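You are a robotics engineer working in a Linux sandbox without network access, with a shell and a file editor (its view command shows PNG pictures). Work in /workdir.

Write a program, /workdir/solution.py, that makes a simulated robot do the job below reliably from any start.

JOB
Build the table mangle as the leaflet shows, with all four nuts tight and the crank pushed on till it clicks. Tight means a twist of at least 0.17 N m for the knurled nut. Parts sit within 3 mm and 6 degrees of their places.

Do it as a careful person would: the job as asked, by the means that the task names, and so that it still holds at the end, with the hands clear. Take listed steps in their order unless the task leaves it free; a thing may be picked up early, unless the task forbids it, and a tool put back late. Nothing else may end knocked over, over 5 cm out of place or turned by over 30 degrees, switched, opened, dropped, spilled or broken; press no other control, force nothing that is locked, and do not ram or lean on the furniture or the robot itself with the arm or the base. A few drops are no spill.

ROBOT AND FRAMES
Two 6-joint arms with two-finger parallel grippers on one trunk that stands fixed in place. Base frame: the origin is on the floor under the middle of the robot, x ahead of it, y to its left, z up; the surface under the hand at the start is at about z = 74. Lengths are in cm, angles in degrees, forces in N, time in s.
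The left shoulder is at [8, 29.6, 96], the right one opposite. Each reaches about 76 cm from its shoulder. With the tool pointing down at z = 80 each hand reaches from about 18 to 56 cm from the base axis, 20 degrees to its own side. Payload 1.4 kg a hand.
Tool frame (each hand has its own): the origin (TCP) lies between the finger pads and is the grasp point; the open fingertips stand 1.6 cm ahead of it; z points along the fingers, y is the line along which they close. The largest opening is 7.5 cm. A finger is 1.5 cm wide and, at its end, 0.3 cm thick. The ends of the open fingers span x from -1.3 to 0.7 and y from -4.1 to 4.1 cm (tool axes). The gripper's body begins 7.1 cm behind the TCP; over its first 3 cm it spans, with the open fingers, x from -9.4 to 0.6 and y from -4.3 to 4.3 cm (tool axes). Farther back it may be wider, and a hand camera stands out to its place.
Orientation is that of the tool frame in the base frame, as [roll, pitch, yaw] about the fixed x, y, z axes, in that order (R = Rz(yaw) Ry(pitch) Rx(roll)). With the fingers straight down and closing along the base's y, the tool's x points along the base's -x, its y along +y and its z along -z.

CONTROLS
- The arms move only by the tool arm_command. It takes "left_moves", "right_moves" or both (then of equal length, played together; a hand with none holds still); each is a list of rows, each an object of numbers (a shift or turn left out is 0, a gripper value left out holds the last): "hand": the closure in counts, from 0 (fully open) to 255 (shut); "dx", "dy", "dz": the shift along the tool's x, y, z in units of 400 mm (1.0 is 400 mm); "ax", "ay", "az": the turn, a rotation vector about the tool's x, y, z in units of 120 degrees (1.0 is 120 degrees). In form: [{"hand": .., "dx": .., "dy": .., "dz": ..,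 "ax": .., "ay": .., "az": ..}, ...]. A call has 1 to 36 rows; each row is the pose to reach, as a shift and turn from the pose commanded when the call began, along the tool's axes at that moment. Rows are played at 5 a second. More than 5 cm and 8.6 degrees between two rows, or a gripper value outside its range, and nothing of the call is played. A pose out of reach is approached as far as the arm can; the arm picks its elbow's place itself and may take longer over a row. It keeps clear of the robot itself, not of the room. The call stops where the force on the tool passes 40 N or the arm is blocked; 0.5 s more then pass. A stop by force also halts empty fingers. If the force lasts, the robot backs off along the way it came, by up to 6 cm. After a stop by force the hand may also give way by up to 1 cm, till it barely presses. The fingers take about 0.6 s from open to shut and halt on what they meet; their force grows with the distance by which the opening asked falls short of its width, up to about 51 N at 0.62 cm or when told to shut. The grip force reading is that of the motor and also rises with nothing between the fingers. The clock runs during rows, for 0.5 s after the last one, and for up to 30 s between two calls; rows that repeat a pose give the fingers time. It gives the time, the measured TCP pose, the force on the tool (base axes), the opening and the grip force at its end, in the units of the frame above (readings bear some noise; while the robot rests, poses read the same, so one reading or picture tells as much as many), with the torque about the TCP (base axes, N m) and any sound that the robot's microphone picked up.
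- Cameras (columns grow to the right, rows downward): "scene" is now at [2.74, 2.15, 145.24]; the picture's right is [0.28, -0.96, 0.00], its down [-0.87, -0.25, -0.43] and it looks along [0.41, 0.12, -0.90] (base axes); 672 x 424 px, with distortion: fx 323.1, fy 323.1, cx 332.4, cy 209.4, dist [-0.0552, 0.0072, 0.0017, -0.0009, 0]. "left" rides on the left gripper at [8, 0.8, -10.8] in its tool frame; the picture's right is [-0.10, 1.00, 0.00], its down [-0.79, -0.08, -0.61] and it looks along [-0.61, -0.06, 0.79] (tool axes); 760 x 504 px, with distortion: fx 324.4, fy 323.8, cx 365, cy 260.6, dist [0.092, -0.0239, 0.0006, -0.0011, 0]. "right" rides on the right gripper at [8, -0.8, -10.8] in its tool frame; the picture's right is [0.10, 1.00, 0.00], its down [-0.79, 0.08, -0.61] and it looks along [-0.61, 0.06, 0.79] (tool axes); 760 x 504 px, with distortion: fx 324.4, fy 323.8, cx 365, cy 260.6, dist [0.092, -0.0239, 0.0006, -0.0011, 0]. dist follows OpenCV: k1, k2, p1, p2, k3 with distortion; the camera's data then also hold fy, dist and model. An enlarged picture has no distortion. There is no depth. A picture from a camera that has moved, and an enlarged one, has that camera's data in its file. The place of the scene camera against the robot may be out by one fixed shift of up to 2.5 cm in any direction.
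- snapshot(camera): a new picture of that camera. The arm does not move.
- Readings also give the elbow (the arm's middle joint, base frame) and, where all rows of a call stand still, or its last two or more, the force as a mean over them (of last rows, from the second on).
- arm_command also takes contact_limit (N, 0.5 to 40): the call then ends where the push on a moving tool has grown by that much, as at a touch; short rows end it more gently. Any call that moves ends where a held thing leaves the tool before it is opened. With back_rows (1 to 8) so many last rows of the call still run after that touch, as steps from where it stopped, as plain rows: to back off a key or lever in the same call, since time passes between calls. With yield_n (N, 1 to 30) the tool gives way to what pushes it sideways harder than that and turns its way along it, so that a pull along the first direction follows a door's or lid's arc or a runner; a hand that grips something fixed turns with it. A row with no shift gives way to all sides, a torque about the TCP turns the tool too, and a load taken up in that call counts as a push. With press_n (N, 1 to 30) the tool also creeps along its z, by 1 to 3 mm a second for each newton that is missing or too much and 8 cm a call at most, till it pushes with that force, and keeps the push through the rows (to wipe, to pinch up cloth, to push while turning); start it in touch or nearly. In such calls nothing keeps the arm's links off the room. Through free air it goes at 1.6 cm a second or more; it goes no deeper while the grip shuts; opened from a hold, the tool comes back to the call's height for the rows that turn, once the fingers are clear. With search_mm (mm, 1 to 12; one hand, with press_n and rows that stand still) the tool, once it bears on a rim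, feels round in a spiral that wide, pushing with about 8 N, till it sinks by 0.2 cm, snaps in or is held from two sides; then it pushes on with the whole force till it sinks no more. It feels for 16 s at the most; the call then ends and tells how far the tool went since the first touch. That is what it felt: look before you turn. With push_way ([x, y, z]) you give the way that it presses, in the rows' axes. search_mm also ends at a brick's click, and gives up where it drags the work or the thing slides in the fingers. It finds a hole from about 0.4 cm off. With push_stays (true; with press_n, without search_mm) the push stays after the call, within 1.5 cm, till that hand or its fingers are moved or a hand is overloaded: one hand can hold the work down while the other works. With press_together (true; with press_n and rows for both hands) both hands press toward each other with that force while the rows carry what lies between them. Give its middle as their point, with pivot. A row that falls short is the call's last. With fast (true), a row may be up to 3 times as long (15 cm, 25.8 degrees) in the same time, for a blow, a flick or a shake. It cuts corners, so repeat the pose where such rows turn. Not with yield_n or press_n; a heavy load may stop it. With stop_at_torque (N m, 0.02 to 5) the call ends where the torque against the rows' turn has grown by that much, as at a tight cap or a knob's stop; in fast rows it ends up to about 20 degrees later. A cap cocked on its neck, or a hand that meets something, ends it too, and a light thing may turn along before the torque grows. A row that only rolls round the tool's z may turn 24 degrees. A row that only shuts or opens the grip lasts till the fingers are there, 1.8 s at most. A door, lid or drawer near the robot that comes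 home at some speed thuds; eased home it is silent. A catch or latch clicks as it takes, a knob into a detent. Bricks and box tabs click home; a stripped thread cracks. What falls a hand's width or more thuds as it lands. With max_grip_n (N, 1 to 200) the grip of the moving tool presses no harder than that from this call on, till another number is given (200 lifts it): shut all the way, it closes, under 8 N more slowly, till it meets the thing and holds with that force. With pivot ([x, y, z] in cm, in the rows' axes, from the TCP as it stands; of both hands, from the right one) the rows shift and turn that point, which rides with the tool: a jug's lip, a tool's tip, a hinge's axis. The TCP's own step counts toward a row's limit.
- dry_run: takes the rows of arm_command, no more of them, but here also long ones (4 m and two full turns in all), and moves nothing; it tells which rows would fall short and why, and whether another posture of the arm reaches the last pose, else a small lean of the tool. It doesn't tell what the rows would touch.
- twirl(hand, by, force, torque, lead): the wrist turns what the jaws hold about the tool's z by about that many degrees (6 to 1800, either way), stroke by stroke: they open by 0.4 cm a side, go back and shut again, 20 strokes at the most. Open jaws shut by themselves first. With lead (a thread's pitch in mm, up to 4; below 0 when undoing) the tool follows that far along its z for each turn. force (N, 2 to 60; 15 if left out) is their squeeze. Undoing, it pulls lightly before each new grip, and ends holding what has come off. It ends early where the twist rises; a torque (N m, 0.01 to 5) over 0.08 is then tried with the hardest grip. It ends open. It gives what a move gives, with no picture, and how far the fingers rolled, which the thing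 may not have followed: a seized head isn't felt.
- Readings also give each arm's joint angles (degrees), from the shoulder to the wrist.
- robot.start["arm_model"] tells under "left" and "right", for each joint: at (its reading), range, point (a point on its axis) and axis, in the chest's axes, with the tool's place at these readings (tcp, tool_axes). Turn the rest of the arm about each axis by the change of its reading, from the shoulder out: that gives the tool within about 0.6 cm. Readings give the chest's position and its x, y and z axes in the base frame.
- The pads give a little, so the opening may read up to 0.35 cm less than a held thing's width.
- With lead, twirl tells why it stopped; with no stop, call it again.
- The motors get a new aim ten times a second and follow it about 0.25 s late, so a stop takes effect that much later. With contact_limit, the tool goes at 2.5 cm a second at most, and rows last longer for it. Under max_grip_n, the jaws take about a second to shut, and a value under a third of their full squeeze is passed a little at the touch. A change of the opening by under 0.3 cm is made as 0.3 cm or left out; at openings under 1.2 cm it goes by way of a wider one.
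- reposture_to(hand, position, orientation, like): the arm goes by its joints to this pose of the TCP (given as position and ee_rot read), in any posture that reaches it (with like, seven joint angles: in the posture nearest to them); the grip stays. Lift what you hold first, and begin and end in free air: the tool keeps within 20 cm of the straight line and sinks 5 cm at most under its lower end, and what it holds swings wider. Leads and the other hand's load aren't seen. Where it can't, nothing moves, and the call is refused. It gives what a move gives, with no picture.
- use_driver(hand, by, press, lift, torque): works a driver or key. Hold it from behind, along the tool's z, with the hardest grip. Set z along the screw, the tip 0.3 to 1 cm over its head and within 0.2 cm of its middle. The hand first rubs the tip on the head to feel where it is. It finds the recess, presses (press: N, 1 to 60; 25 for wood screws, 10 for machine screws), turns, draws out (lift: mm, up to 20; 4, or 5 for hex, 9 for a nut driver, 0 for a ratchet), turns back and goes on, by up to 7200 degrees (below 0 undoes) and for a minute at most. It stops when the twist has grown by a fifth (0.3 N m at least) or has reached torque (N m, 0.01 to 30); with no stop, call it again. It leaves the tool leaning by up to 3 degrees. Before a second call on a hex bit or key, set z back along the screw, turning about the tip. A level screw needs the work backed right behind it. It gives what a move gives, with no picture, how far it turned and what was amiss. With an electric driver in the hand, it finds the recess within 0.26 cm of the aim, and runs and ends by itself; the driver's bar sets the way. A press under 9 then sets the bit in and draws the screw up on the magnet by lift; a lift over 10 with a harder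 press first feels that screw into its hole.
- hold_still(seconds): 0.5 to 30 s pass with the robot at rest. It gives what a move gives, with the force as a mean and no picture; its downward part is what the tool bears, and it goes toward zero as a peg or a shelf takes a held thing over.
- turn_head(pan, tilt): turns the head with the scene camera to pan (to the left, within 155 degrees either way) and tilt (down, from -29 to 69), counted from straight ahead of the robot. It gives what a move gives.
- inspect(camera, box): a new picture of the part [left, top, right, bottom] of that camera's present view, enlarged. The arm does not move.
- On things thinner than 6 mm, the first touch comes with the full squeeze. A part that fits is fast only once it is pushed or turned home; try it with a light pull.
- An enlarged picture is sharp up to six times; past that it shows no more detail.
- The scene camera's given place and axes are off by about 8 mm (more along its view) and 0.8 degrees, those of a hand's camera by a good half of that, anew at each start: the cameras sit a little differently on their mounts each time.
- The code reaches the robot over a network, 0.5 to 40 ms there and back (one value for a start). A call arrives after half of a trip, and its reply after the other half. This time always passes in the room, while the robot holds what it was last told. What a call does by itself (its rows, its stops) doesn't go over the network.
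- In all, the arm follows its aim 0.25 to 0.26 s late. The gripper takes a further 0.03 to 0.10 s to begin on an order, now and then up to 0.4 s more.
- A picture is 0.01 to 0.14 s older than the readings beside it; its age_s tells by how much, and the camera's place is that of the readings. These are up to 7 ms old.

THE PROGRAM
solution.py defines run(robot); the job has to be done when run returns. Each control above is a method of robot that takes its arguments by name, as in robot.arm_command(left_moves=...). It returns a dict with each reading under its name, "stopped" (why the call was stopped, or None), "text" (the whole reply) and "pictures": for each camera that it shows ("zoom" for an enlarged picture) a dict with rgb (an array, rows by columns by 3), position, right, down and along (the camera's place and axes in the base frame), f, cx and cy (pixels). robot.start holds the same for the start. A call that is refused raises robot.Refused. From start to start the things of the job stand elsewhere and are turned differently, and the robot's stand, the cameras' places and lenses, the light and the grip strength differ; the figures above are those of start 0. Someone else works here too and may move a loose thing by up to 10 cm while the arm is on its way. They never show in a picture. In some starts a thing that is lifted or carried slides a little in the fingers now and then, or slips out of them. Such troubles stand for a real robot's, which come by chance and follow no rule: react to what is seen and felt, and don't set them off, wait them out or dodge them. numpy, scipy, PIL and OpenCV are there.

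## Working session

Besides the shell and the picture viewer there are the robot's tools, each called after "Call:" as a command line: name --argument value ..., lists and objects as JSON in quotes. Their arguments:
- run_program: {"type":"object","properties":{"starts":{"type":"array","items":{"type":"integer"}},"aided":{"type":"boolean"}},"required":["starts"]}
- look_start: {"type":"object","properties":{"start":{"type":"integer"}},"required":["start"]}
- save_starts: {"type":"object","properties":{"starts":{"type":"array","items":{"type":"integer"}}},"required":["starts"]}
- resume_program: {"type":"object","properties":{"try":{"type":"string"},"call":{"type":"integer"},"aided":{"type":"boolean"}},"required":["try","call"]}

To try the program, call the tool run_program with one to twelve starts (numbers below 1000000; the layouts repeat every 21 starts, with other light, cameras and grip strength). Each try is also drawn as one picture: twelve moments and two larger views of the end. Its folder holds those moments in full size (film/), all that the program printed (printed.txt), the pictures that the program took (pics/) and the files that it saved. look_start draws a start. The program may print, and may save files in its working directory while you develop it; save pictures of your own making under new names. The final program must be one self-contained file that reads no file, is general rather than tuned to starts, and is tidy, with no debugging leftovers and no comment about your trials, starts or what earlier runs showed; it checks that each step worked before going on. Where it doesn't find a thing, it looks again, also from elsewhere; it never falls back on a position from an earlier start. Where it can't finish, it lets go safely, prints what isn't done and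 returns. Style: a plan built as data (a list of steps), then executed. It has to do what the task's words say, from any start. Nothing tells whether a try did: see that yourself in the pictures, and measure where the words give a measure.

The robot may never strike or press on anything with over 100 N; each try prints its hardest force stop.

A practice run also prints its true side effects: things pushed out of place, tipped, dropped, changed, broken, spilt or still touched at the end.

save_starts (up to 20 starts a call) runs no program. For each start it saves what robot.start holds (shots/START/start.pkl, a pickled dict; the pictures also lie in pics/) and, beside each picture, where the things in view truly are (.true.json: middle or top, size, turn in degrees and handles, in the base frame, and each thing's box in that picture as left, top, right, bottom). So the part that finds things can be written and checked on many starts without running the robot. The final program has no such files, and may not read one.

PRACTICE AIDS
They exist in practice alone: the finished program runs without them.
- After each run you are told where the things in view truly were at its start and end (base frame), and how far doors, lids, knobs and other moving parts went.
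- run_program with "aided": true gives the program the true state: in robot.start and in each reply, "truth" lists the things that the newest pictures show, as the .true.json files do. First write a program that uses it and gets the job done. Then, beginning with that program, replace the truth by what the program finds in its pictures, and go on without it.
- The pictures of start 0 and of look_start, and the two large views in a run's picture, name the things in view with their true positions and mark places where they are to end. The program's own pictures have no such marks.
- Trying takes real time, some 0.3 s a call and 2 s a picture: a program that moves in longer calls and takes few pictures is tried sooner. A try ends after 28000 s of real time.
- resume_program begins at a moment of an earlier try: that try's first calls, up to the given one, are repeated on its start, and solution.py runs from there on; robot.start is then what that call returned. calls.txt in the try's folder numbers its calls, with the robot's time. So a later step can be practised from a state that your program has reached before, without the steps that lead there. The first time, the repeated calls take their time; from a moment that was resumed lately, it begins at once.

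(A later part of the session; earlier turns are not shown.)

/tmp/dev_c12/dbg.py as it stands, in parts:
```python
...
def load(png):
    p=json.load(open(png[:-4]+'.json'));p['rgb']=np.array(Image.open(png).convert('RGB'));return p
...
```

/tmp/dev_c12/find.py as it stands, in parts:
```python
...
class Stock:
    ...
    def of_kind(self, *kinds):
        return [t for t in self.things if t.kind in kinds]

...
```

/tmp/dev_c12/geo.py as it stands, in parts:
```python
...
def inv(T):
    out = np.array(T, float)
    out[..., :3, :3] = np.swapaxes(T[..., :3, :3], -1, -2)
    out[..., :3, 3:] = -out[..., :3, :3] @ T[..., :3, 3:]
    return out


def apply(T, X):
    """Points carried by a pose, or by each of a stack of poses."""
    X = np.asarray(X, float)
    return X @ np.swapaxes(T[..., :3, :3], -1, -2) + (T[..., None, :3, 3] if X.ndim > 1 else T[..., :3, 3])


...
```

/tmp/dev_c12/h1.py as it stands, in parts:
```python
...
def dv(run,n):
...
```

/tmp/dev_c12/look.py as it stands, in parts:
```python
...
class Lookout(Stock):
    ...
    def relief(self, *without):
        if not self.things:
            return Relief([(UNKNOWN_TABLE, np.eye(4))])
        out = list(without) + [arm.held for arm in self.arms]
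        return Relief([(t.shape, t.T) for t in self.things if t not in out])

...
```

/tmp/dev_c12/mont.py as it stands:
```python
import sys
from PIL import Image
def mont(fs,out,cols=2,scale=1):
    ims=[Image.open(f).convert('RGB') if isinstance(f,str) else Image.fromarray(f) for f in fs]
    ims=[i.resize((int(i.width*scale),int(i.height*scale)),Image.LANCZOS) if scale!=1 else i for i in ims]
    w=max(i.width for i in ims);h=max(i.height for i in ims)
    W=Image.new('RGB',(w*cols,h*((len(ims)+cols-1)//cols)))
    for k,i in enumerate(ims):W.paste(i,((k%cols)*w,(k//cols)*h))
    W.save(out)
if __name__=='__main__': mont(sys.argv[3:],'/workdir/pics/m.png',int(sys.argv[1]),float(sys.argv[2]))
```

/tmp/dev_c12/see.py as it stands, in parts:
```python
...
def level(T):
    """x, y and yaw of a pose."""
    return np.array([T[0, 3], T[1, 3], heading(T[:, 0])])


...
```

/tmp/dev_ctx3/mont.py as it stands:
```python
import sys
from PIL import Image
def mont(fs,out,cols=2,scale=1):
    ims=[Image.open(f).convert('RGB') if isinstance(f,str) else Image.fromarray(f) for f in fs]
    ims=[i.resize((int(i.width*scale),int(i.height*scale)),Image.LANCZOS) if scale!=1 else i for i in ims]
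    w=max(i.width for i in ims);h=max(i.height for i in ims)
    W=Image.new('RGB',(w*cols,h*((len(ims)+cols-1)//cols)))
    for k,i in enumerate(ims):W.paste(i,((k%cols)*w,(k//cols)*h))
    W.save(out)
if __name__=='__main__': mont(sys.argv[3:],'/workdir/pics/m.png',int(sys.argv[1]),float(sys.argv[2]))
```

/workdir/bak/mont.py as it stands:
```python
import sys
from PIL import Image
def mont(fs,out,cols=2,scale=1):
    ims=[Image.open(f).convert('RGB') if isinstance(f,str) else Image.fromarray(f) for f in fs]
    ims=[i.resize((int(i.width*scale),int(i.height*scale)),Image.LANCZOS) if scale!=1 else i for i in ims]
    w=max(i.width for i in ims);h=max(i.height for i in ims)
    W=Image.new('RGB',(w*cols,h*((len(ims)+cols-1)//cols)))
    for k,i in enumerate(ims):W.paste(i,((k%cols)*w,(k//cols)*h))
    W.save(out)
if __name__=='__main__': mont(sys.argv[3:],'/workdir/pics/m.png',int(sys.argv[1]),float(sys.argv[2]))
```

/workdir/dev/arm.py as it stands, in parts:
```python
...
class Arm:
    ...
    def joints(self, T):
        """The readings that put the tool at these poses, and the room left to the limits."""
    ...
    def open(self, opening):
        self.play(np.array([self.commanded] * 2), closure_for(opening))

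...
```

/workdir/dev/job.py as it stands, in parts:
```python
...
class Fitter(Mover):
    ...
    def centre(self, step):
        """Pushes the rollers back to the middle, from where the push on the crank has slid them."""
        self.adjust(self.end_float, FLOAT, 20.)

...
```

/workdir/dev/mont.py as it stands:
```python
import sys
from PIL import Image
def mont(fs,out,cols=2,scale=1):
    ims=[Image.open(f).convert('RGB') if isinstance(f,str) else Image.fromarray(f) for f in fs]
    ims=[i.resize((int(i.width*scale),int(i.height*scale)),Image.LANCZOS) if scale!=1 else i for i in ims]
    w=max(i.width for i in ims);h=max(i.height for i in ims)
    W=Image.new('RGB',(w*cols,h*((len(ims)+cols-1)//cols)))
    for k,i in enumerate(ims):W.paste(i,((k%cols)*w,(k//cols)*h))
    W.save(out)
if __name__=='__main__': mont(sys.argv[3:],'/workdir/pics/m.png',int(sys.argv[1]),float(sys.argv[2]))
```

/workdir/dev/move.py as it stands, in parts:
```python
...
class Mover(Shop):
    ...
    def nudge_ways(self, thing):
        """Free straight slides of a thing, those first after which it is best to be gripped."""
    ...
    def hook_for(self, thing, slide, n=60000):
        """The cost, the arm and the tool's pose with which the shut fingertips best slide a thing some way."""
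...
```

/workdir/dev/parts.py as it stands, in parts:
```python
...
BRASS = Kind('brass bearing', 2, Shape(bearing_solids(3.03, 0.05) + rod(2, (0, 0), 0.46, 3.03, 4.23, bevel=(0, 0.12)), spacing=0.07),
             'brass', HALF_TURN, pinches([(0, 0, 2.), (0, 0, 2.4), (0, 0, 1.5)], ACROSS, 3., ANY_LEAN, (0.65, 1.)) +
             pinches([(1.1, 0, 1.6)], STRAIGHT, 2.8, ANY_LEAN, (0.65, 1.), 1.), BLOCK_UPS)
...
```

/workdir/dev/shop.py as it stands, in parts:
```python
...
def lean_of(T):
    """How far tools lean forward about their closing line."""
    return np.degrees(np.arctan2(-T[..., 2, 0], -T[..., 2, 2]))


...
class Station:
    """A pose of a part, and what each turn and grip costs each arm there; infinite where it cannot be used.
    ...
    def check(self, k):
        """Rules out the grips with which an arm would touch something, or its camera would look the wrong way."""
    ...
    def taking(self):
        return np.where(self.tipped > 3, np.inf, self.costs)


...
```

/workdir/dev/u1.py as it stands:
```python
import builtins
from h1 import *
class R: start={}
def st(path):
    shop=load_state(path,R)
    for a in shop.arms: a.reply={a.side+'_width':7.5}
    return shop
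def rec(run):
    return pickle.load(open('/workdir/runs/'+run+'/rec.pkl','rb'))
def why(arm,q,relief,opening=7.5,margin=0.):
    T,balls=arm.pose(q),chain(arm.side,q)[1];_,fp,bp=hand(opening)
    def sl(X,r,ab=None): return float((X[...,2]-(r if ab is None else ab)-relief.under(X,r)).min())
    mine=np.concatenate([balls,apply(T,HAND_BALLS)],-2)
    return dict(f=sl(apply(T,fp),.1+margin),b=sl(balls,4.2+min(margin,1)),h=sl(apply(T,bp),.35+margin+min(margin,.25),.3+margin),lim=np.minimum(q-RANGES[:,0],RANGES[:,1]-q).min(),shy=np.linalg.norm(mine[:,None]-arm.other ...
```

```bash
cd /workdir; W=170 ./L 044_start31 520 650 ' (sided|room|rest|side|frame|lower|held|align|ERR) ' | head -24; cd dev; cat > u2.py <<'E'
from u1 import *
shop=st('044_start31/state_6.pkl')
for t in shop.of_kind(BRASS): print(t.T,t.score,t.centre)
print([(t.kind.name,t.centre.round(1),round(level(t.T)[2])) for t in shop.things if t.centre[1]<-10])
t=[t for t in shop.of_kind(BRASS) if t.place is None][0]
s=Station(t.kind,t.T,shop.arms,shop.relief(t));print(s.usable.sum(),np.isfinite(s.costs).sum(),np.isfinite(s.taking()).sum());s.check(1);print(np.isfinite(s.taking()).sum())
w=shop.nudge_ways(t);print(len(w))
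for x in w[:5]: print(x,shop.hook_for(t,x)[0])
E
python3 u2.py; grep -h -B1 -A12 brass ../shots/31/pics/000_scene.true.json 2>/dev/null | head -50; ls ../shots | head -50 | tr '\n' ' '
```

```text
c543 in? [-.02 -.02 .84 .49 -.09 .06]
c548 fitted brass .67 [-.06 .05 -.01 -.95 .10 .16] #165
c548 verify .67 (0.01 .10 .96)
c549   TRUE brass [12.50 .09 15.60] -180 tilt 2 [13.50 17.80]
c550 STATE 6 t=963 real=1421
c550 STEP 7 fit brass
c550 TROUBLE the brass is out of reach
c567 small bra .70
c567 missing #166
c567 TROUBLE the brass is out of reach
c578 small bra .70
c578 missing #167
c578 TROUBLE the brass is out of reach
c589 small bra .70
c589 missing #168
c589 TROUBLE the brass is out of reach
c600 small bra .70
c600 missing #169
c600 TROUBLE the brass is out of reach
c611 small bra .70
c611 missing #170
c611 TROUBLE the brass is out of reach
c622 small bra .70
c622 missing #171
[[  0.     0.65   0.76  38.98]
 [ -0.    -0.76   0.65 -31.06]
 [  1.    -0.     0.    75.47]
 [  0.     0.     0.     1.  ]] 0.6999585408408713 [ 40.61 -29.67  75.47]
[[ 0.35 -0.94  0.   35.18]
 [ 0.94  0.35 -0.    2.04]
 [ 0.    0.    1.   87.55]
 [ 0.    0.    0.    1.  ]] 0.6296248270587724 [35.18  2.04 89.69]
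[('leaflet', array([ 79.9, -29.7,  87.1]), -5), ('feed board', array([ 58.2, -22. ,  74.6]), 90), ('feed board', array([ 44.8, -22.1,  74.6]), 90), ('peg board', array([ 32.6, -22.7,  74.5]), 92), ('knurled nut', array([ 51. , -18.2,  74.8]), -4), ('brass bearing', array([ 40.6, -29.7,  75.5]), -78), ('spring', array([ 38. , -42. ,  75.3]), 0)]
32 16 12
0
0
0 1 10 11 12 13 14 15 16 17 18 19 2 3 4 5 6 7 8 9 
```

```bash
cd /workdir/dev; rm -f ../pics/m.png; python3 - <<'E'
from h1 import *
v=dv('044_start31',166) if 0 else None
m=pickle.load(open('/workdir/runs/044_start31/dbg/166.pkl','rb'));img=cv2.imread('/workdir/runs/044_start31/dbg/166.jpg')
Y=apply(inv(m['T']),np.array([40.6,-29.7,75.5]));u=Y[:2]/Y[2]*m['f']+m['c'];u=u.astype(int)
cv2.imwrite('../pics/m.png',cv2.resize(img[max(0,u[1]-130):u[1]+130,u[0]-200:u[0]+200],None,fx=2.5,fy=2.5,interpolation=cv2.INTER_CUBIC))
E
grep -A14 -i 'brass' ../shots/10/pics/*scene*.true.json | tr -d ' \n' | cut -c1-700
```

```text
{"time_s":0.0,"things":[{"name":"mangleframe","centre":[63.1,18.2,84.7],"size":[30.0,18.8,21.4],"yaw":178.0,"tilt":0,"foot_top_z":[74.0,95.4],"box":[251,156,324,252]},{"name":"drippan","centre":[38.1,58.0,75.0],"size":[20.0,5.5,2.0],"yaw":-32.0,"tilt":0,"foot_top_z":[74.0,76.0],"box":[104,241,159,290]},{"name":"driveroller","centre":[53.5,33.3,77.4],"size":[5.0,5.0,31.6],"yaw":87.0,"tilt":90,"foot_top_z":[74.8,80.0],"box":[202,188,241,278]},{"name":"toproller","centre":[52.5,42.1,77.4],"size":[5.0,5.0,28.8],"yaw":-93.0,"tilt":90,"foot_top_z":[74.8,80.0],"box":[170,187,216,274]},{"name":"woodenbearing","centre":[52.2,-28.3,75.1],"size":[3.0,2.8,2.2],"yaw":-23.0,"tilt":0,"foot_top_z":[74.0,76.
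```

View /workdir/pics/m.png

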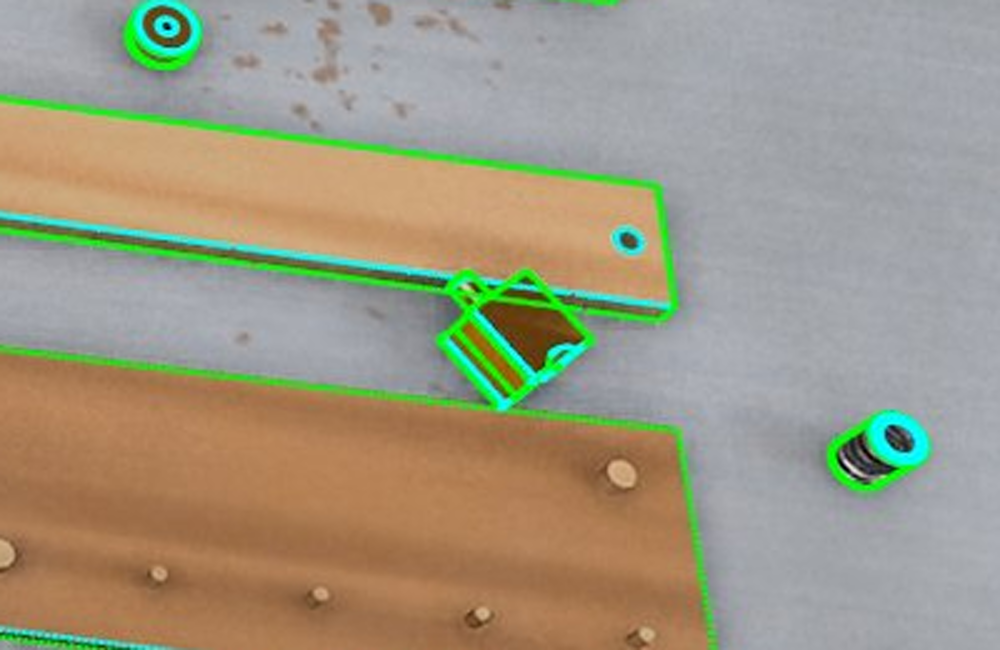

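```bash
cd /workdir/dev; cat > u2.py <<'E'
from u1 import *
shop=st('044_start31/state_6.pkl')
t=[t for t in shop.of_kind(BRASS) if t.place is None][0]
s=Station(t.kind,t.T,shop.arms,shop.relief(t));a=shop.right
for tu,g in zip(*np.nonzero(s.usable)):
    T=t.T@t.kind.turns[tu]@t.kind.grips[g];q,room=a.joints(T);print(tu,g,t.kind.widths[g],round(lean_of(T)),round(T[2,1],2),T[:3,3],room.round(1),s.taking()[1,tu,g].round(1),{k:round(v,1) for k,v in why(a,q,shop.relief(t),t.kind.widths[g]+1.6).items()})
E
python3 u2.py | sed 's/np.float64//g' | cut -c1-150
```

```text
0 148 2.8 -45 -0.0 [ 39.88 -30.29  77.06] -7.6 inf {'f': -0.9, 'b': 6.5, 'h': -0.2, 'lim': (-7.6), 'shy': (65.1)}
0 149 2.8 -45 -0.0 [ 39.69 -30.45  77.31] -7.0 inf {'f': -0.7, 'b': 6.8, 'h': 0.0, 'lim': (-7.0), 'shy': (65.0)}
0 150 2.8 -30 -0.0 [ 39.99 -30.2   77.16] -8.6 inf {'f': 1.0, 'b': 10.1, 'h': 2.8, 'lim': (-8.6), 'shy': (62.6)}
0 151 2.8 -30 -0.0 [ 39.85 -30.31  77.46] -8.2 inf {'f': 1.3, 'b': 9.7, 'h': 3.1, 'lim': (-8.2), 'shy': (62.5)}
0 152 2.8 -15 -0.0 [ 40.11 -30.09  77.21] -12.2 inf {'f': 0.7, 'b': 8.7, 'h': 5.8, 'lim': (-12.2), 'shy': (61.2)}
0 153 2.8 -15 -0.0 [ 40.04 -30.15  77.55] -12.1 inf {'f': 1.1, 'b': 8.8, 'h': 6.1, 'lim': (-12.1), 'shy': (61.2)}
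0 154 2.8 0 -0.0 [ 40.24 -29.98  77.22] -17.6 inf {'f': 0.5, 'b': 14.4, 'h': 8.2, 'lim': (-17.6), 'shy': (60.6)}
0 155 2.8 0 -0.0 [ 40.24 -29.98  77.57] -17.6 inf {'f': 0.9, 'b': 14.8, 'h': 8.5, 'lim': (-17.6), 'shy': (60.5)}
0 156 2.8 15 -0.0 [ 40.36 -29.88  77.18] -24.0 inf {'f': 1.2, 'b': 13.6, 'h': 7.7, 'lim': (-24.0), 'shy': (60.2)}
0 157 2.8 15 -0.0 [ 40.43 -29.82  77.52] -24.1 inf {'f': 1.5, 'b': 14.0, 'h': 8.1, 'lim': (-24.1), 'shy': (60.1)}
0 158 2.8 30 -0.0 [ 40.48 -29.78  77.11] -31.2 inf {'f': 1.0, 'b': 11.5, 'h': 6.4, 'lim': (-31.2), 'shy': (59.8)}
0 159 2.8 30 -0.0 [ 40.61 -29.66  77.41] -31.4 inf {'f': 1.3, 'b': 11.8, 'h': 6.3, 'lim': (-31.4), 'shy': (59.7)}
0 160 2.8 45 -0.0 [ 40.58 -29.7   76.99] -39.0 inf {'f': 1.1, 'b': 7.7, 'h': 2.1, 'lim': (-39.0), 'shy': (59.6)}
0 161 2.8 45 -0.0 [ 40.76 -29.53  77.24] -39.1 inf {'f': 1.1, 'b': 8.0, 'h': 2.3, 'lim': (-39.1), 'shy': (59.5)}
0 162 2.8 60 -0.0 [ 40.65 -29.64  76.85] -47.0 inf {'f': 0.9, 'b': 3.6, 'h': -2.1, 'lim': (-47.0), 'shy': (59.9)}
0 163 2.8 60 -0.0 [ 40.88 -29.44  77.03] -47.1 inf {'f': 0.9, 'b': 3.8, 'h': -1.9, 'lim': (-47.1), 'shy': (59.9)}
1 172 2.8 -45 0.0 [ 40.52 -29.74  74.86] -8.1 inf {'f': -3.5, 'b': -0.4, 'h': -2.7, 'lim': (-8.1), 'shy': (60.2)}
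1 173 2.8 -45 0.0 [ 40.71 -29.58  75.11] -9.4 inf {'f': -3.2, 'b': -0.1, 'h': -2.5, 'lim': (-9.4), 'shy': (60.2)}
1 174 2.8 -30 0.0 [ 40.41 -29.83  74.96] 16.2 2.8 {'f': -1.3, 'b': 4.3, 'h': 0.3, 'lim': (16.2), 'shy': (59.4)}
1 175 2.8 -30 0.0 [ 40.55 -29.72  75.26] 15.4 3.2 {'f': -1.0, 'b': 4.6, 'h': 0.6, 'lim': (15.4), 'shy': (59.3)}
1 176 2.8 -15 0.0 [ 40.29 -29.94  75.01] 30.2 0.9 {'f': -1.1, 'b': 8.6, 'h': 3.3, 'lim': (36.1), 'shy': (59.3)}
1 177 2.8 -15 0.0 [ 40.36 -29.88  75.35] 30.1 1.1 {'f': -0.7, 'b': 8.9, 'h': 3.6, 'lim': (35.5), 'shy': (59.3)}
1 178 2.8 0 0.0 [ 40.16 -30.05  75.02] 37.0 0.5 {'f': -0.8, 'b': 12.2, 'h': 5.9, 'lim': (54.5), 'shy': (59.6)}
1 179 2.8 0 0.0 [ 40.16 -30.05  75.37] 36.9 0.7 {'f': -0.5, 'b': 12.6, 'h': 6.3, 'lim': (53.9), 'shy': (59.6)}
1 180 2.8 15 0.0 [ 40.03 -30.16  74.98] 42.8 0.9 {'f': -0.7, 'b': 12.8, 'h': 5.8, 'lim': (54.2), 'shy': (60.2)}
1 181 2.8 15 0.0 [ 39.97 -30.22  75.32] 42.8 1.1 {'f': -0.3, 'b': 13.1, 'h': 6.1, 'lim': (54.1), 'shy': (60.1)}
1 182 2.8 30 0.0 [ 39.92 -30.26  74.91] 41.7 1.9 {'f': -1.4, 'b': 12.3, 'h': 4.9, 'lim': (41.7), 'shy': (60.7)}
1 183 2.8 30 0.0 [ 39.79 -30.37  75.21] 41.5 2.1 {'f': -0.5, 'b': 12.6, 'h': 5.2, 'lim': (41.5), 'shy': (60.7)}
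1 184 2.8 45 0.0 [ 39.82 -30.34  74.79] 31.6 3.7 {'f': -1.2, 'b': 10.5, 'h': 1.3, 'lim': (31.6), 'shy': (61.8)}
1 185 2.8 45 0.0 [ 39.63 -30.5   75.04] 31.3 3.9 {'f': -0.5, 'b': 10.8, 'h': 1.6, 'lim': (31.3), 'shy': (61.8)}
1 186 2.8 60 0.0 [ 39.75 -30.4   74.65] 24.8 inf {'f': -1.0, 'b': 7.7, 'h': -2.7, 'lim': (24.8), 'shy': (64.1)}
1 187 2.8 60 0.0 [ 39.52 -30.6   74.83] 24.4 inf {'f': -0.7, 'b': 7.9, 'h': -2.5, 'lim': (24.4), 'shy': (64.1)}
```

```bash
cd /workdir; W=170 ./L 044_start40 575 800 ' (sided|room|rest|side|frame|lower|held|align|ERR) ' | head -64
```

```text
c579 fitted spring .59 [-.03 -.06 -.05 .10 -.44 0] #197
c579 verify .59 (-.04 .07 .45)
c580   TRUE coil spring [12.51 -.16 17.80] 80 tilt 2 [16.50 19.10]
c581 STATE 8 t=954 real=1483
c581 STEP 9 fit spring
c581 legs spring 1 10.51 left leans 50 49.74 [48.95 -23.31 75.30] [44.66 40.77 90.47]
c584 refine spring .35 [-.21 .34 -.04] .03 #198
c584 confirm spring 0 0
c587 refine spring .21 [0 .01 -.04] .02 #199
c590 small
c590 missing spring #200
c590 TROUBLE the spring has been moved
c606 small spr .49 spr .09
c606 missing #201
c606 legs spring 1 10.55 left leans 50 49.74 [48.97 -23.33 75.30] [44.66 40.77 90.47]
c612 refine spring .34 [-.20 .36 -.04] .03 #202
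c612 confirm spring 0 0
c615 refine spring .22 [0 .01 -.03] .02 #203
c618 small
c618 missing spring #204
c618 TROUBLE the spring has been moved
c633 small spr .49 spr .15
c633 missing #205
c633 legs spring 1 10.55 left leans 50 49.74 [48.98 -23.33 75.30] [44.66 40.77 90.47]
c639 refine spring .35 [-.14 .41 -.04] .02 #206
c639 confirm spring 0 0
c642 refine spring .22 [0 .01 -.03] .01 #207
c645 small
c645 missing spring #208
c645 TROUBLE the spring has been moved
c661 small spr .49 spr .11
c661 missing #209
c661 legs spring 1 10.55 left leans 50 49.74 [48.97 -23.33 75.30] [44.66 40.77 90.47]
c667 refine spring .35 [-.17 .37 -.04] .03 #210
c667 confirm spring 0 0
c671 refine spring .26 [0 .01 -.04] .01 #211
c674 small
c674 missing spring #212
c674 TROUBLE the spring has been moved
c690 small spr .49 spr .08
c690 missing #213
c690 legs spring 1 10.55 left leans 50 49.74 [48.98 -23.33 75.30] [44.66 40.77 90.47]
c696 refine spring .34 [-.21 .39 -.04] .03 #214
c696 confirm spring 0 0
c699 refine spring .26 [0 .01 -.03] .01 #215
c702 small
c702 missing spring #216
c702 TROUBLE the spring has been moved
c718 small spr .49 spr .11
c718 missing #217
c718 legs spring 1 10.55 left leans 50 49.74 [48.97 -23.33 75.30] [44.66 40.77 90.47]
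c724 refine spring .35 [-.17 .38 -.04] .03 #218
c724 confirm spring 0 0
c727 refine spring .26 [0 .01 -.02] .01 #219
c730 small
c730 missing spring #220
c730 TROUBLE the spring has been moved
c746 small spr .49 spr .06
c746 missing #221
c746 legs spring 1 10.55 left leans 50 49.74 [48.97 -23.33 75.30] [44.66 40.77 90.47]
c752 refine spring .34 [-.16 .33 -.04] .03 #222
c752 confirm spring 0 0
c755 refine spring .31 [0 0 -.03] .01 #223
c757 gripped spring 1.60 54.40 [-.26 .02 .04 -.32 .07 -.03]
```

```bash
cd /workdir; W=170 ./L 044_start40 757 860 ' (sided|room|rest|side|frame|lower|align|ERR) ' | head -40; cd dev; rm -f ../pics/m.png; python3 mont.py 2 0.7 ../runs/044_start40/dbg/{198,199,200,223}.jpg
```

```text
c757 gripped spring 1.60 54.40 [-.26 .02 .04 -.32 .07 -.03]
c763 held spring .42 [.42 0 .19 -.01 -.07 .01] #224
c770 held spring .29 [1.54 0 -.99 0 -.37 0] #227
c770 held spring .27 [1.35 0 -1.08 0 -.36 0] #228
c773 TROUBLE the left arm does not get where it is sent
c777 held spring .27 [1.82 0 -1.61 0 -.55 0] #231
c777 held spring .37 [-.04 0 -2.84 0 -.54 0] #232
c778 REPLY arm_command {'contact_limit': 16.0} t: 1271.0 | stopped in row 9 (left hand): the force on the tool changed by as much as was asked; the commanded pose now lie
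c780 legs spring 2 20.79 left leans -30 60 [29.00 43.00 74.88] [30 45.00 74.00]
c783 refine spring .22 [.45 .72 0] .06 #233
c783 confirm spring .01 .97 spring .23 2.35
c789 small spr .51 spr .28 spr .14 spr .13 spr .13 spr .11 spr .11 spr .06
c789 missing #234
c789 TROUBLE the spring is no longer where it was
c789 TROUBLE the spring is out of reach
c789 FAILED 9 the spring is out of reach
c790   TRUE coil spring [12.51 -.16 17.80] 80 tilt 2 [16.50 19.10]
c791 STATE 9 t=1291 real=1903
c791 STEP 10 fit top rail
c791 legs top rail 1 7.07 left leans -5.11 -4.92 [30.87 22.39 75.88] [44.03 28.15 93.23]
c794 refine top rail .58 [.02 -.26 .18] .63 #235
c794 confirm top rail .70 .99
c797 refine top rail .63 [-.02 -.08 .15] .52 #236
c799 gripped top rail 1.58 54.10 [0 -.02 -.09 .22 .04 -.10]
c803 held top rail .80 [.01 .02 -.03 -.04 1.54 .09] #237
c804 held top rail .57 [-.31 .01 .14 -.08 .67 .07] #240
c807 held top rail .70 [-.32 .01 .08 -.14 1.45 .06] #243
c811 held top rail .70 [-.32 .01 .08 -.14 1.45 .07] #246
c816 held top rail .64 [-.33 .01 .08 -.12 1.69 .15] #249
c817 in? [-.12 -.06 .11 -.45 .75 -.26]
c821 fitted top rail .52 [-.14 -.05 .12 .11 .56 -.22] #254
c821 verify .52 (0.27 .13 .61)
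c822   TRUE top rail [.10 .10 21.20] 0 tilt 0 [19.30 23.10]
c823 STATE 10 t=1327 real=1960
c823 STEP 11 fit nut
c823 legs nut 1 1.45 left leans 15.00 14.74 [30 67.00 74.80] [46.65 15.50 94.82]
c826 refine nut .72 [.05 -.07 -.04] .21 #255
c826 confirm nut .73 1.00 knurled nut .71 .18
c830 refine nut .77 [.02 -.03 .02] .10 #256
c832 gripped nut 2.24 53.90 [-.01 -.09 -.01 .08 -.04 -.06]
```

View /workdir/pics/m.png

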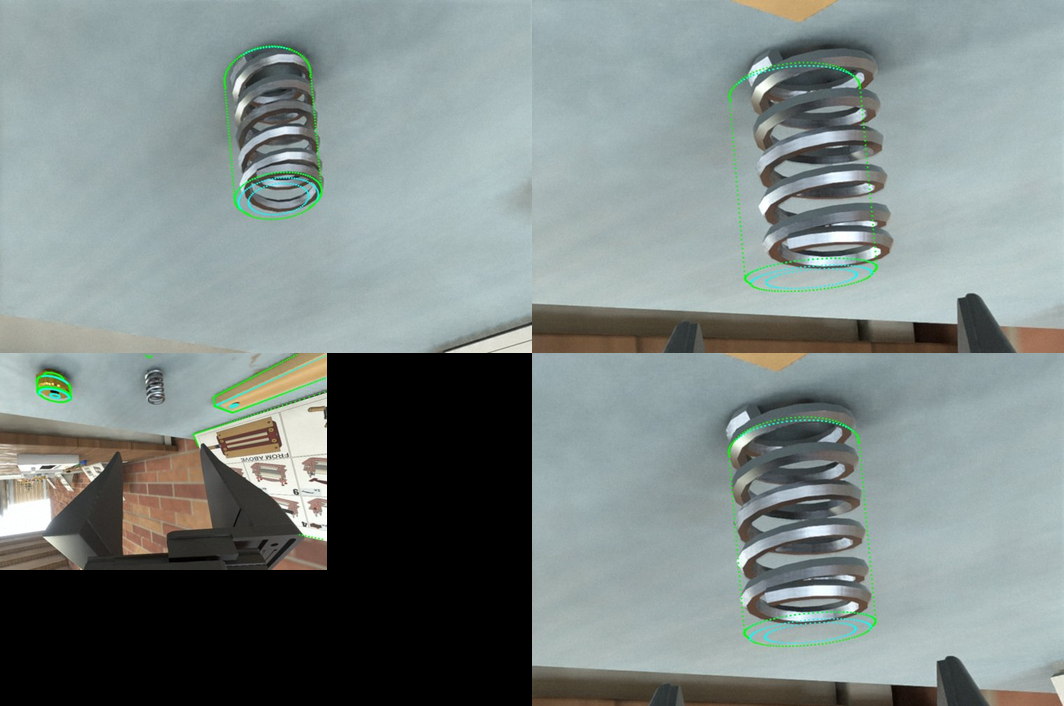

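```bash
cd /workdir/dev; cat see.py
```

```text
from arm import *

# ---------------------------------------------------------------- finding things in pictures

# Least and greatest brightness, redness, yellowness and hue of each paint, counted from those of the table.
PAINTS = {'table': ((-0.9, -0.07, -0.09, -9), (0.6, 0.045, 0.055, 9)),
          'red': ((-1.9, 0.62, 0.2, 0), (0, 1.5, 0.8, 0.8)),
          'black': ((-3, -0.1, -0.15, -9), (-0.6, 0.28, 0.28, 9)),
          'steel': ((-3, -0.1, -0.15, -9), (-0.42, 0.24, 0.3, 9)),
          'cream': ((-0.7, 0, 0.04, 0), (0.7, 0.22, 0.32, 9)),
          'white': ((-0.6, 0.015, 0.025, 0), (0.7, 0.19, 0.21, 9)),
          'pine': ((-0.5, 0.12, 0.28, 0), (0.5, 0.35, 0.56, 9)),
          'oak': ((-0.9, 0.3, 0.4, 1.1), (0.2, 0.55, 0.75, 2)),
          'brown': ((-2, 0.25, 0.2, 0.74), (-0.25, 0.7, 0.8, 1.2)),
          'brass': ((-2, -0.1, 0.48, 1.9), (0.6, 0.75, 2.5, 99))}
PALE = ('table', 'white', 'cream')


def level(T):
    """x, y and yaw of a pose."""
    return np.array([T[0, 3], T[1, 3], heading(T[:, 0])])


def on_table(place):
    return shift(place[0], place[1], TABLE) @ turn_z(place[2])


def raised(T, height):
    return shift(z=height) @ T


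def at_height(view, shape, T, height):
    """A pose slid along the line of sight till the shape's middle is at some height."""
    ray = apply(T, shape.centre) - view.T[:3, 3]
    return shift(*ray * ((height - view.T[2, 3]) / ray[2] - 1)) @ T


def best_fit(views, shape, starts, hold, tolerance, cover=(), keep=6, fine=0.06, anchor=None):
    """Fits a shape from the most promising starting poses, held to each of them or to one anchor.

    Returns the score, the pose and its information."""
    if len(starts) > keep:
        starts = sorted(starts, key=lambda T: -edge_score(views, shape, T, tolerance, cover, 120))[:keep]
    reaches, priors = np.geomspace(3 * tolerance, 2.5 * fine, 4), [(T if anchor is None else anchor, hold) for T in starts]
    fits = [fit_pose(views, shape, T, reaches, prior, cover, 300)[0] for T, prior in zip(starts, priors)]
    k = int(np.argmax([edge_score(views, shape, T, fine, cover) for T in fits])) if len(fits) > 1 else 0
    T, information = fit_pose(views, shape, fits[k], (2.5 * fine, 1.7 * fine), priors[k], cover, 900)
    return edge_score(views, shape, T, fine, cover), T, information


def stitch(wide, pictures, f=880.):
    """One sharp view from enlarged parts of a wide picture, evened out in brightness."""
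    views, whole = [View(p) for p in pictures], View(wide)
    lo = np.min([-v.c * f / v.f for v in views], 0)
    size = tuple(int(n) for n in np.max([(v.size - 1 - v.c) * f / v.f for v in views], 0) - lo)
    total, weight = np.zeros(size[::-1] + (3,), np.float32), np.zeros(size[::-1], np.float32)
    glare = np.zeros(size[::-1], bool)
    for v in views:
        uv = np.stack(np.meshgrid(*[np.arange(10, n - 10, 6.) for n in v.size]), -1)
        a = sample(cv2.blur(v.rgb, (7, 7)), uv) + 1.
        b = sample(cv2.blur(whole.rgb, (3, 3)), (uv - v.c) * whole.f / v.f + whole.c) + 1.
        usable = (np.maximum(a, b).max(-1) < 245) & (a.min(-1) > 40)
        gain = np.float32(0.85 * (np.median((b / a)[usable], 0) if usable.sum() > 50 else 1))
        M = np.c_[np.eye(2) * f / v.f, -lo - v.c * f / v.f]
        inset = cv2.distanceTransform(np.pad(v.valid[1:-1, 1:-1], 1), cv2.DIST_L1, 3)
        w = cv2.warpAffine(inset.clip(0, 20) ** 2, M, size)
        total += cv2.warpAffine(v.rgb, M, size, flags=cv2.INTER_CUBIC, borderMode=cv2.BORDER_REPLICATE) * w[..., None] * gain
        weight += w
        glare |= cv2.warpAffine(v.glare.astype(np.uint8), M, size) > 0
    rgb = (total / np.maximum(weight, 1e-3)[..., None]).clip(0, 255).astype(np.uint8)
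    view = View(dict(pictures[0], rgb=rgb, f=f, cx=-lo[0], cy=-lo[1]))
    view.valid, view.glare = (weight > 0.5).astype(np.uint8), glare
    return view


def table_grid(step, lo=(-25, -75), hi=(105, 115)):
    x, y = np.meshgrid(np.arange(lo[0], hi[0], step), np.arange(lo[1], hi[1], step), indexing='ij')
    return np.stack([x, y, 0 * x + TABLE], -1)


def lookup(image, uv):
    ij = np.round(uv).astype(int)
    return image[..., np.clip(ij[..., 1], 0, image.shape[-2] - 1), np.clip(ij[..., 0], 0, image.shape[-1] - 1)]


class Scan:
    """A view made ready for searching: colours against the table's, and edges sorted by direction."""

    def __init__(self, view, region, tint=None):
        """region holds points that lie mostly on the table; tint is the table's colour in this camera, if known."""
        self.view, self.eye = view, view.T[:3, 3]
        self.hidden = view.valid == 0
        for shape, T, grow in view.cover:
            self.hide(shape, T, 4 + (grow > 1) * grow * self.scale(apply(T, shape.centre)))
        uv = view.project(region)
        uv = uv[view.inside(uv) & ~lookup(self.hidden, uv)]
        tones = lookup(view.tones(1.2).transpose(2, 0, 1), uv).T if len(uv) > 30 else view.tones(1.2)[::4, ::4].reshape(-1, 3)
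        bright = np.percentile(tones[:, 0], 80)
        tones = tones[tones[:, 0] >= bright - 0.7]
        bare = tones[tones[:, 2] <= (np.percentile(tones[:, 2], 10) if tint is None else tint[1]) + 0.05]
        self.white = np.median(bare, 0) if len(bare) > 0.04 * len(tones) else np.r_[bright + 0.15, tint]
        if tint is not None:
            self.white[1:] = (self.white[1:] + tint) / 2
        tones = view.tones(1.2) - self.white
        self.tones = np.dstack([tones, tones[..., 2] / np.maximum(tones[..., 1], 0.1)])
        self._paints, self._ridges = {}, {}

    def hide(self, shape, T, grow=2):
        self.hidden |= cv2.dilate(self.view.mask(shape, T), disc(grow)) > 0

    def scale(self, point):
        """Pixels per centimetre at a point."""
        return self.view.f / max(3., apply(inv(self.view.T), point)[2])

    def paint(self, name):
        if name not in self._paints:
            mask = (cv2.inRange(self.tones, *PAINTS[name]) > 0) | (self.view.glare & (name in PALE))
            if name == 'steel':
                width = int(5 * self.scale(self.view.on_plane(self.view.size / 2, TABLE)))
                mask &= cv2.morphologyEx(self.tones[..., 0].copy(), cv2.MORPH_BLACKHAT, np.ones((width, width))) > 0.35
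            self._paints[name] = mask
        return self._paints[name]

    def keep_to(self, outline):
        """Hides what lies beyond an outline on the table."""
        size = self.view.size
        uv = np.stack(np.meshgrid(np.arange(0, size[0], 4.), np.arange(0, size[1], 4.)), -1)
        beyond = inset(outline, self.view.on_plane(uv + 1.5, TABLE)) < 0.4
        self.hidden |= beyond.repeat(4, 0).repeat(4, 1)[:size[1], :size[0]]

    def ridges(self, pixels):
        """For eight directions, the strength of the best edge within so many pixels."""
        pixels = max(1, round(pixels))
        if pixels not in self._ridges:
            image = self.view.tones(1.2)
            gx, gy = cv2.Sobel(image, -1, 1, 0, scale=0.25), cv2.Sobel(image, -1, 0, 1, scale=0.25)
            xx, yy, xy = (gx * gx).sum(2), (gy * gy).sum(2), (gx * gy).sum(2)
            strength, angle = (xx + yy) / (xx + yy + 0.1 ** 2), np.arctan2(2 * xy, xx - yy)
            self._ridges[pixels] = np.array([
                cv2.dilate((255 * strength * np.maximum(np.cos(angle - k * np.pi / 4), 0) ** 2).astype(np.uint8), disc(pixels))
                for k in range(8)])
        return self._ridges[pixels]

    def table(self):
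        """The outline of the table's top, as far as it shows."""
        grid = table_grid(0.5)
        uv = self.view.project(grid)
        bare = lookup(self.paint('table') & ~self.hidden, uv) & self.view.inside(uv)
        _, labels, sizes, _ = cv2.connectedComponentsWithStats(cv2.morphologyEx(bare.astype(np.uint8), cv2.MORPH_OPEN, disc(3)))
        areas = np.r_[0, sizes[1:, cv2.CC_STAT_AREA]]
        near = np.unique(labels[cv2.dilate((labels == np.argmax(areas)).astype(np.uint8), np.ones((81, 81))) > 0])
        return cv2.convexHull(grid[np.isin(labels, near[areas[near] > 400])][:, :2].astype(np.float32))[:, 0]

    def candidates(self, kind, spots, tolerance, count, tip):
        """The poses of a kind, standing on some spots, whose outline and paint agree best with the picture."""
        view, shape, found = self.view, kind.shape, []
        paint = np.where(self.hidden, 0.55, self.paint(kind.paint)).astype(np.float32)
        solids = [s for s in shape.solids if s.tag not in ('shaft', 'handle', 'stud', 'spacer', 'peg')]
        rng = np.random.default_rng(0)
        weights = np.array([np.prod(np.sort(np.ptp(s.corners, axis=0))[1:]) for s in solids])
        inner = np.array([0.3 * s.corners.mean(0) + 0.7 * rng.dirichlet(np.full(len(s.corners), 0.1)) @ s.corners
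                          for s in rng.choice(solids, 24, p=weights / weights.sum())])
        patches = np.unique(np.floor(spots[:, :2] / max(10, shape.radius)), axis=0, return_inverse=True)[1].ravel()
        for rest in kind.rests:
            for yaw in kind.yaws(rest, min(20., math.degrees(1.6 * tolerance / shape.radius))):
                R = set_down(shape, tip @ turn_z(yaw) @ rest)
                share = lookup(paint, view.project(spots[:, None] + apply(R, inner))).mean(1)
                for patch in np.unique(patches[share > 0.5]):
                    k = np.nonzero((share > 0.5) & (patches == patch))[0]
                    middle = spots[k].mean(0)
                    index = shape.outline(apply(inv(R), self.eye - middle))[0]
                    index = index[np.linspace(0, len(index) - 1, 70).astype(int)]
                    points = apply(R, shape.points[index])
                    step = view.project(middle + points + 0.05 * shape.tangents[index] @ R[:3, :3].T) - view.project(middle + points)
                    direction = np.round(np.arctan2(step[:, 0], -step[:, 1]) * 8 / np.pi).astype(int) % 8
                    ij = np.clip(view.project(spots[k, None] + points).round(), 0, view.size - 1).astype(int)
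                    edges = self.ridges(tolerance * self.scale(spots.mean(0)))[direction, ij[..., 1], ij[..., 0]] / 255
                    score = np.where(self.hidden[ij[..., 1], ij[..., 0]], 0.4, edges).mean(1) * (0.5 + share[k] / 2)
                    if kind.small:
                        uv = view.project(middle + points)
                        rays = circle(1, n=16)
                        rim = uv[np.argmax(uv @ rays.T, 0)] + rays * 0.45 * self.scale(middle) - view.project(middle)
                        score *= 1 - 0.8 * lookup(paint, view.project(spots[k, None]) + rim).mean(1)
                    found += [(score[i], shift(*spots[k[i]]) @ R) for i in np.argsort(-score)[:1 if kind.small else 2]]
        chosen = []
        for _, T in sorted(found, key=lambda f: -f[0]):
            if len(chosen) < count and not any(likeness(kind, T, U) < 3.5 * tolerance for U in chosen):
                chosen.append(T)
        return chosen

    def agreement(self, kind, T, tolerance):
        """How well a kind at a pose explains the edges and the paint in the picture (0 to 1), and how much of it shows."""
        view, shape = self.view, kind.shape
        t, whole = Trace(view, shape, T, 2.5 * tolerance), len(shape.outline(apply(inv(T), self.eye))[0])
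        if t.n < 10:
            return 0., 0.
        shown = ~lookup(self.hidden, t.uv)
        weights = (0.5 + 0.5 * t.contour) * shown
        edges = weights @ t.support(T, tolerance) / max(weights.sum(), 1.)
        mask = view.mask(shape, T)
        x, y, w, h = cv2.boundingRect(cv2.dilate(mask, np.ones((31, 31))))
        mask, paint, open_ = (a[y:y + h, x:x + w] for a in (mask, self.paint(kind.paint), ~self.hidden))
        within, rim = (mask > 0) & open_, (cv2.dilate(mask, disc(min(15, 0.5 * t.scale))) > mask) & open_
        fill, spill = paint[within].sum() / (within.sum() + 1), paint[rim].sum() / (rim.sum() + 1)
        edges = edges ** 0.6 if kind is PAN else edges * (0.8 + 0.25 * bore_shows(view, T)) if kind is NUT else edges
        return edges * min(1., fill / 0.6) * max(0., 1 - 1.5 * spill * kind.small), shown.mean() * min(1., t.n / min(whole, 500))

    def best(self, kind, spots, tolerance, count, tip=np.eye(4), height=0.1, tilt=0.5):
        """Things of a kind that may stand on some spots, the likeliest first."""
        things = []
        for T in self.candidates(kind, spots, tolerance, count, tip):
            hold = stiffness((1 + height, 1 + height, height), (tilt, tilt, 10), pose(T[:3, :3].T, kind.shape.centre))
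            fine = max(0.04, 1.1 / self.scale(T[:3, 3]))
            T = best_fit([self.view], kind.shape, [T], hold, tolerance * 0.7, fine=fine)[1]
            score, shown = self.agreement(kind, T, fine)
            things.append(Thing(kind, T, score * min(1., 0.4 + shown) if shown > 0.25 else 0.))
        return sorted(things, key=lambda t: -t.score)

    def blobs(self, paint):
        """Places where a patch of some paint stands that may be a small part."""
        mask = self.paint(paint) & ~self.hidden
        mask = cv2.morphologyEx(cv2.morphologyEx(mask.astype(np.uint8), cv2.MORPH_CLOSE, disc(2)), cv2.MORPH_OPEN, disc(2.5))
        depth = cv2.GaussianBlur(cv2.distanceTransform(mask, cv2.DIST_L2, 3), (0, 0), 2)
        peaks = np.argwhere((depth == cv2.dilate(depth, disc(8))) & (depth > 2))
        peaks = peaks[np.argsort(-depth[tuple(peaks.T)])]
        out = []
        for (v, u), point in zip(peaks, self.view.on_plane(peaks[:, ::-1], TABLE + 1.3)):
            if 0.22 < depth[v, u] / self.scale(point) < 2 and all(np.linalg.norm(point - other) > 1.9 for other in out):
                out.append(point)
        return out[:14]


def true_level(view, things):
    """The pose of a camera, corrected in height and tilt so that some things lie flat on the table."""
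    eye = shift(*view.T[:3, 3])
    information, pull = stiffness((0.01, 0.01, 2), (1, 1, 0.01)), np.zeros(6)
    for thing in things:
        T, known = fit_pose([view], thing.shape, thing.T, (0.5, 0.3, 0.2), (thing.T, stiffness(3, 5)), most=900)
        rest = min((on_table(level(T @ inv(R))) @ R for R in thing.kind.rests), key=lambda U: gap(U, T)[1])
        upright = adjoint(pose(rest))[2:5]
        weight = np.linalg.inv(upright @ np.linalg.inv(known) @ upright.T + np.diag([0.08, 0.004, 0.004]) ** 2)
        J = upright @ adjoint(inv(T) @ eye)
        information, pull = information + J.T @ weight @ J, pull + J.T @ weight @ upright @ untwist(inv(T) @ rest)
    return eye @ twist(np.linalg.solve(information, pull)) @ inv(eye) @ view.T


def inset(outline, points):
    """How far points lie inside a convex outline."""
    sides = unit(np.roll(outline, -1, 0) - outline)
    normals = sides[:, ::-1] * (-1, 1)
    normals *= np.sign(normals[0] @ (outline.mean(0) - outline[0]))
    return (points[..., :2] @ normals.T - (outline * normals).sum(1)).min(-1)


def seat_misread(view, T):
    """Whether the shading of a wooden bearing shows its round seat on the face that the pose has flat, or the other way."""
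    eye = apply(inv(T), view.T[:3, 3])
    ys, height = np.linspace(-0.62, 0.62, 13), WOOD_HEIGHT * (eye[2] > 0)
    if abs(unit(eye - (0, 0, height))[2]) < 0.45:
        return False
    patch = np.array([[(x, y, height) for x in np.linspace(-0.8, 0.8, 9)] for y in ys])
    light = np.log(sample(view.rgb.sum(2, dtype=np.float32), view.project(apply(T, patch))).mean(1) + 10)
    bend = np.std(light - np.polyval(np.polyfit(ys, light, 1), ys))
    trace('seat', height, bend * 100, light.std() * 100)  #DEV
    return bend < 0.012 and light.std() < 0.06 if height else bend > 0.035


def bore_shows(view, T):
    """How clearly the bore of a nut stands out from the face round it (0 to 1)."""
    eye = apply(inv(T), view.T[:3, 3])
    if abs(unit(eye - NUT.shape.centre)[2]) < 0.35:
        return 0.6
    rings = np.array([section(circle(r, n=16), 2, NUT.shape.hi[2] * (eye[2] > 0)) for r in (0.18, 0.52)])
    bore, face = sample(view.tones(0.9), view.project(apply(T, rings)))
    return min(1., np.percentile(np.linalg.norm(bore - face, axis=1), 25) / 0.3)


def likeness(kind, A, B):
    """How far apart the corners of a kind lie in two poses, its symmetry allowed for."""
    corners = np.array([kind.shape.lo, kind.shape.hi, np.r_[kind.shape.lo[0], kind.shape.hi[1:]]])
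    return np.linalg.norm(apply(A @ kind.turns, corners) - apply(B, corners), axis=2).max(1).min()
```

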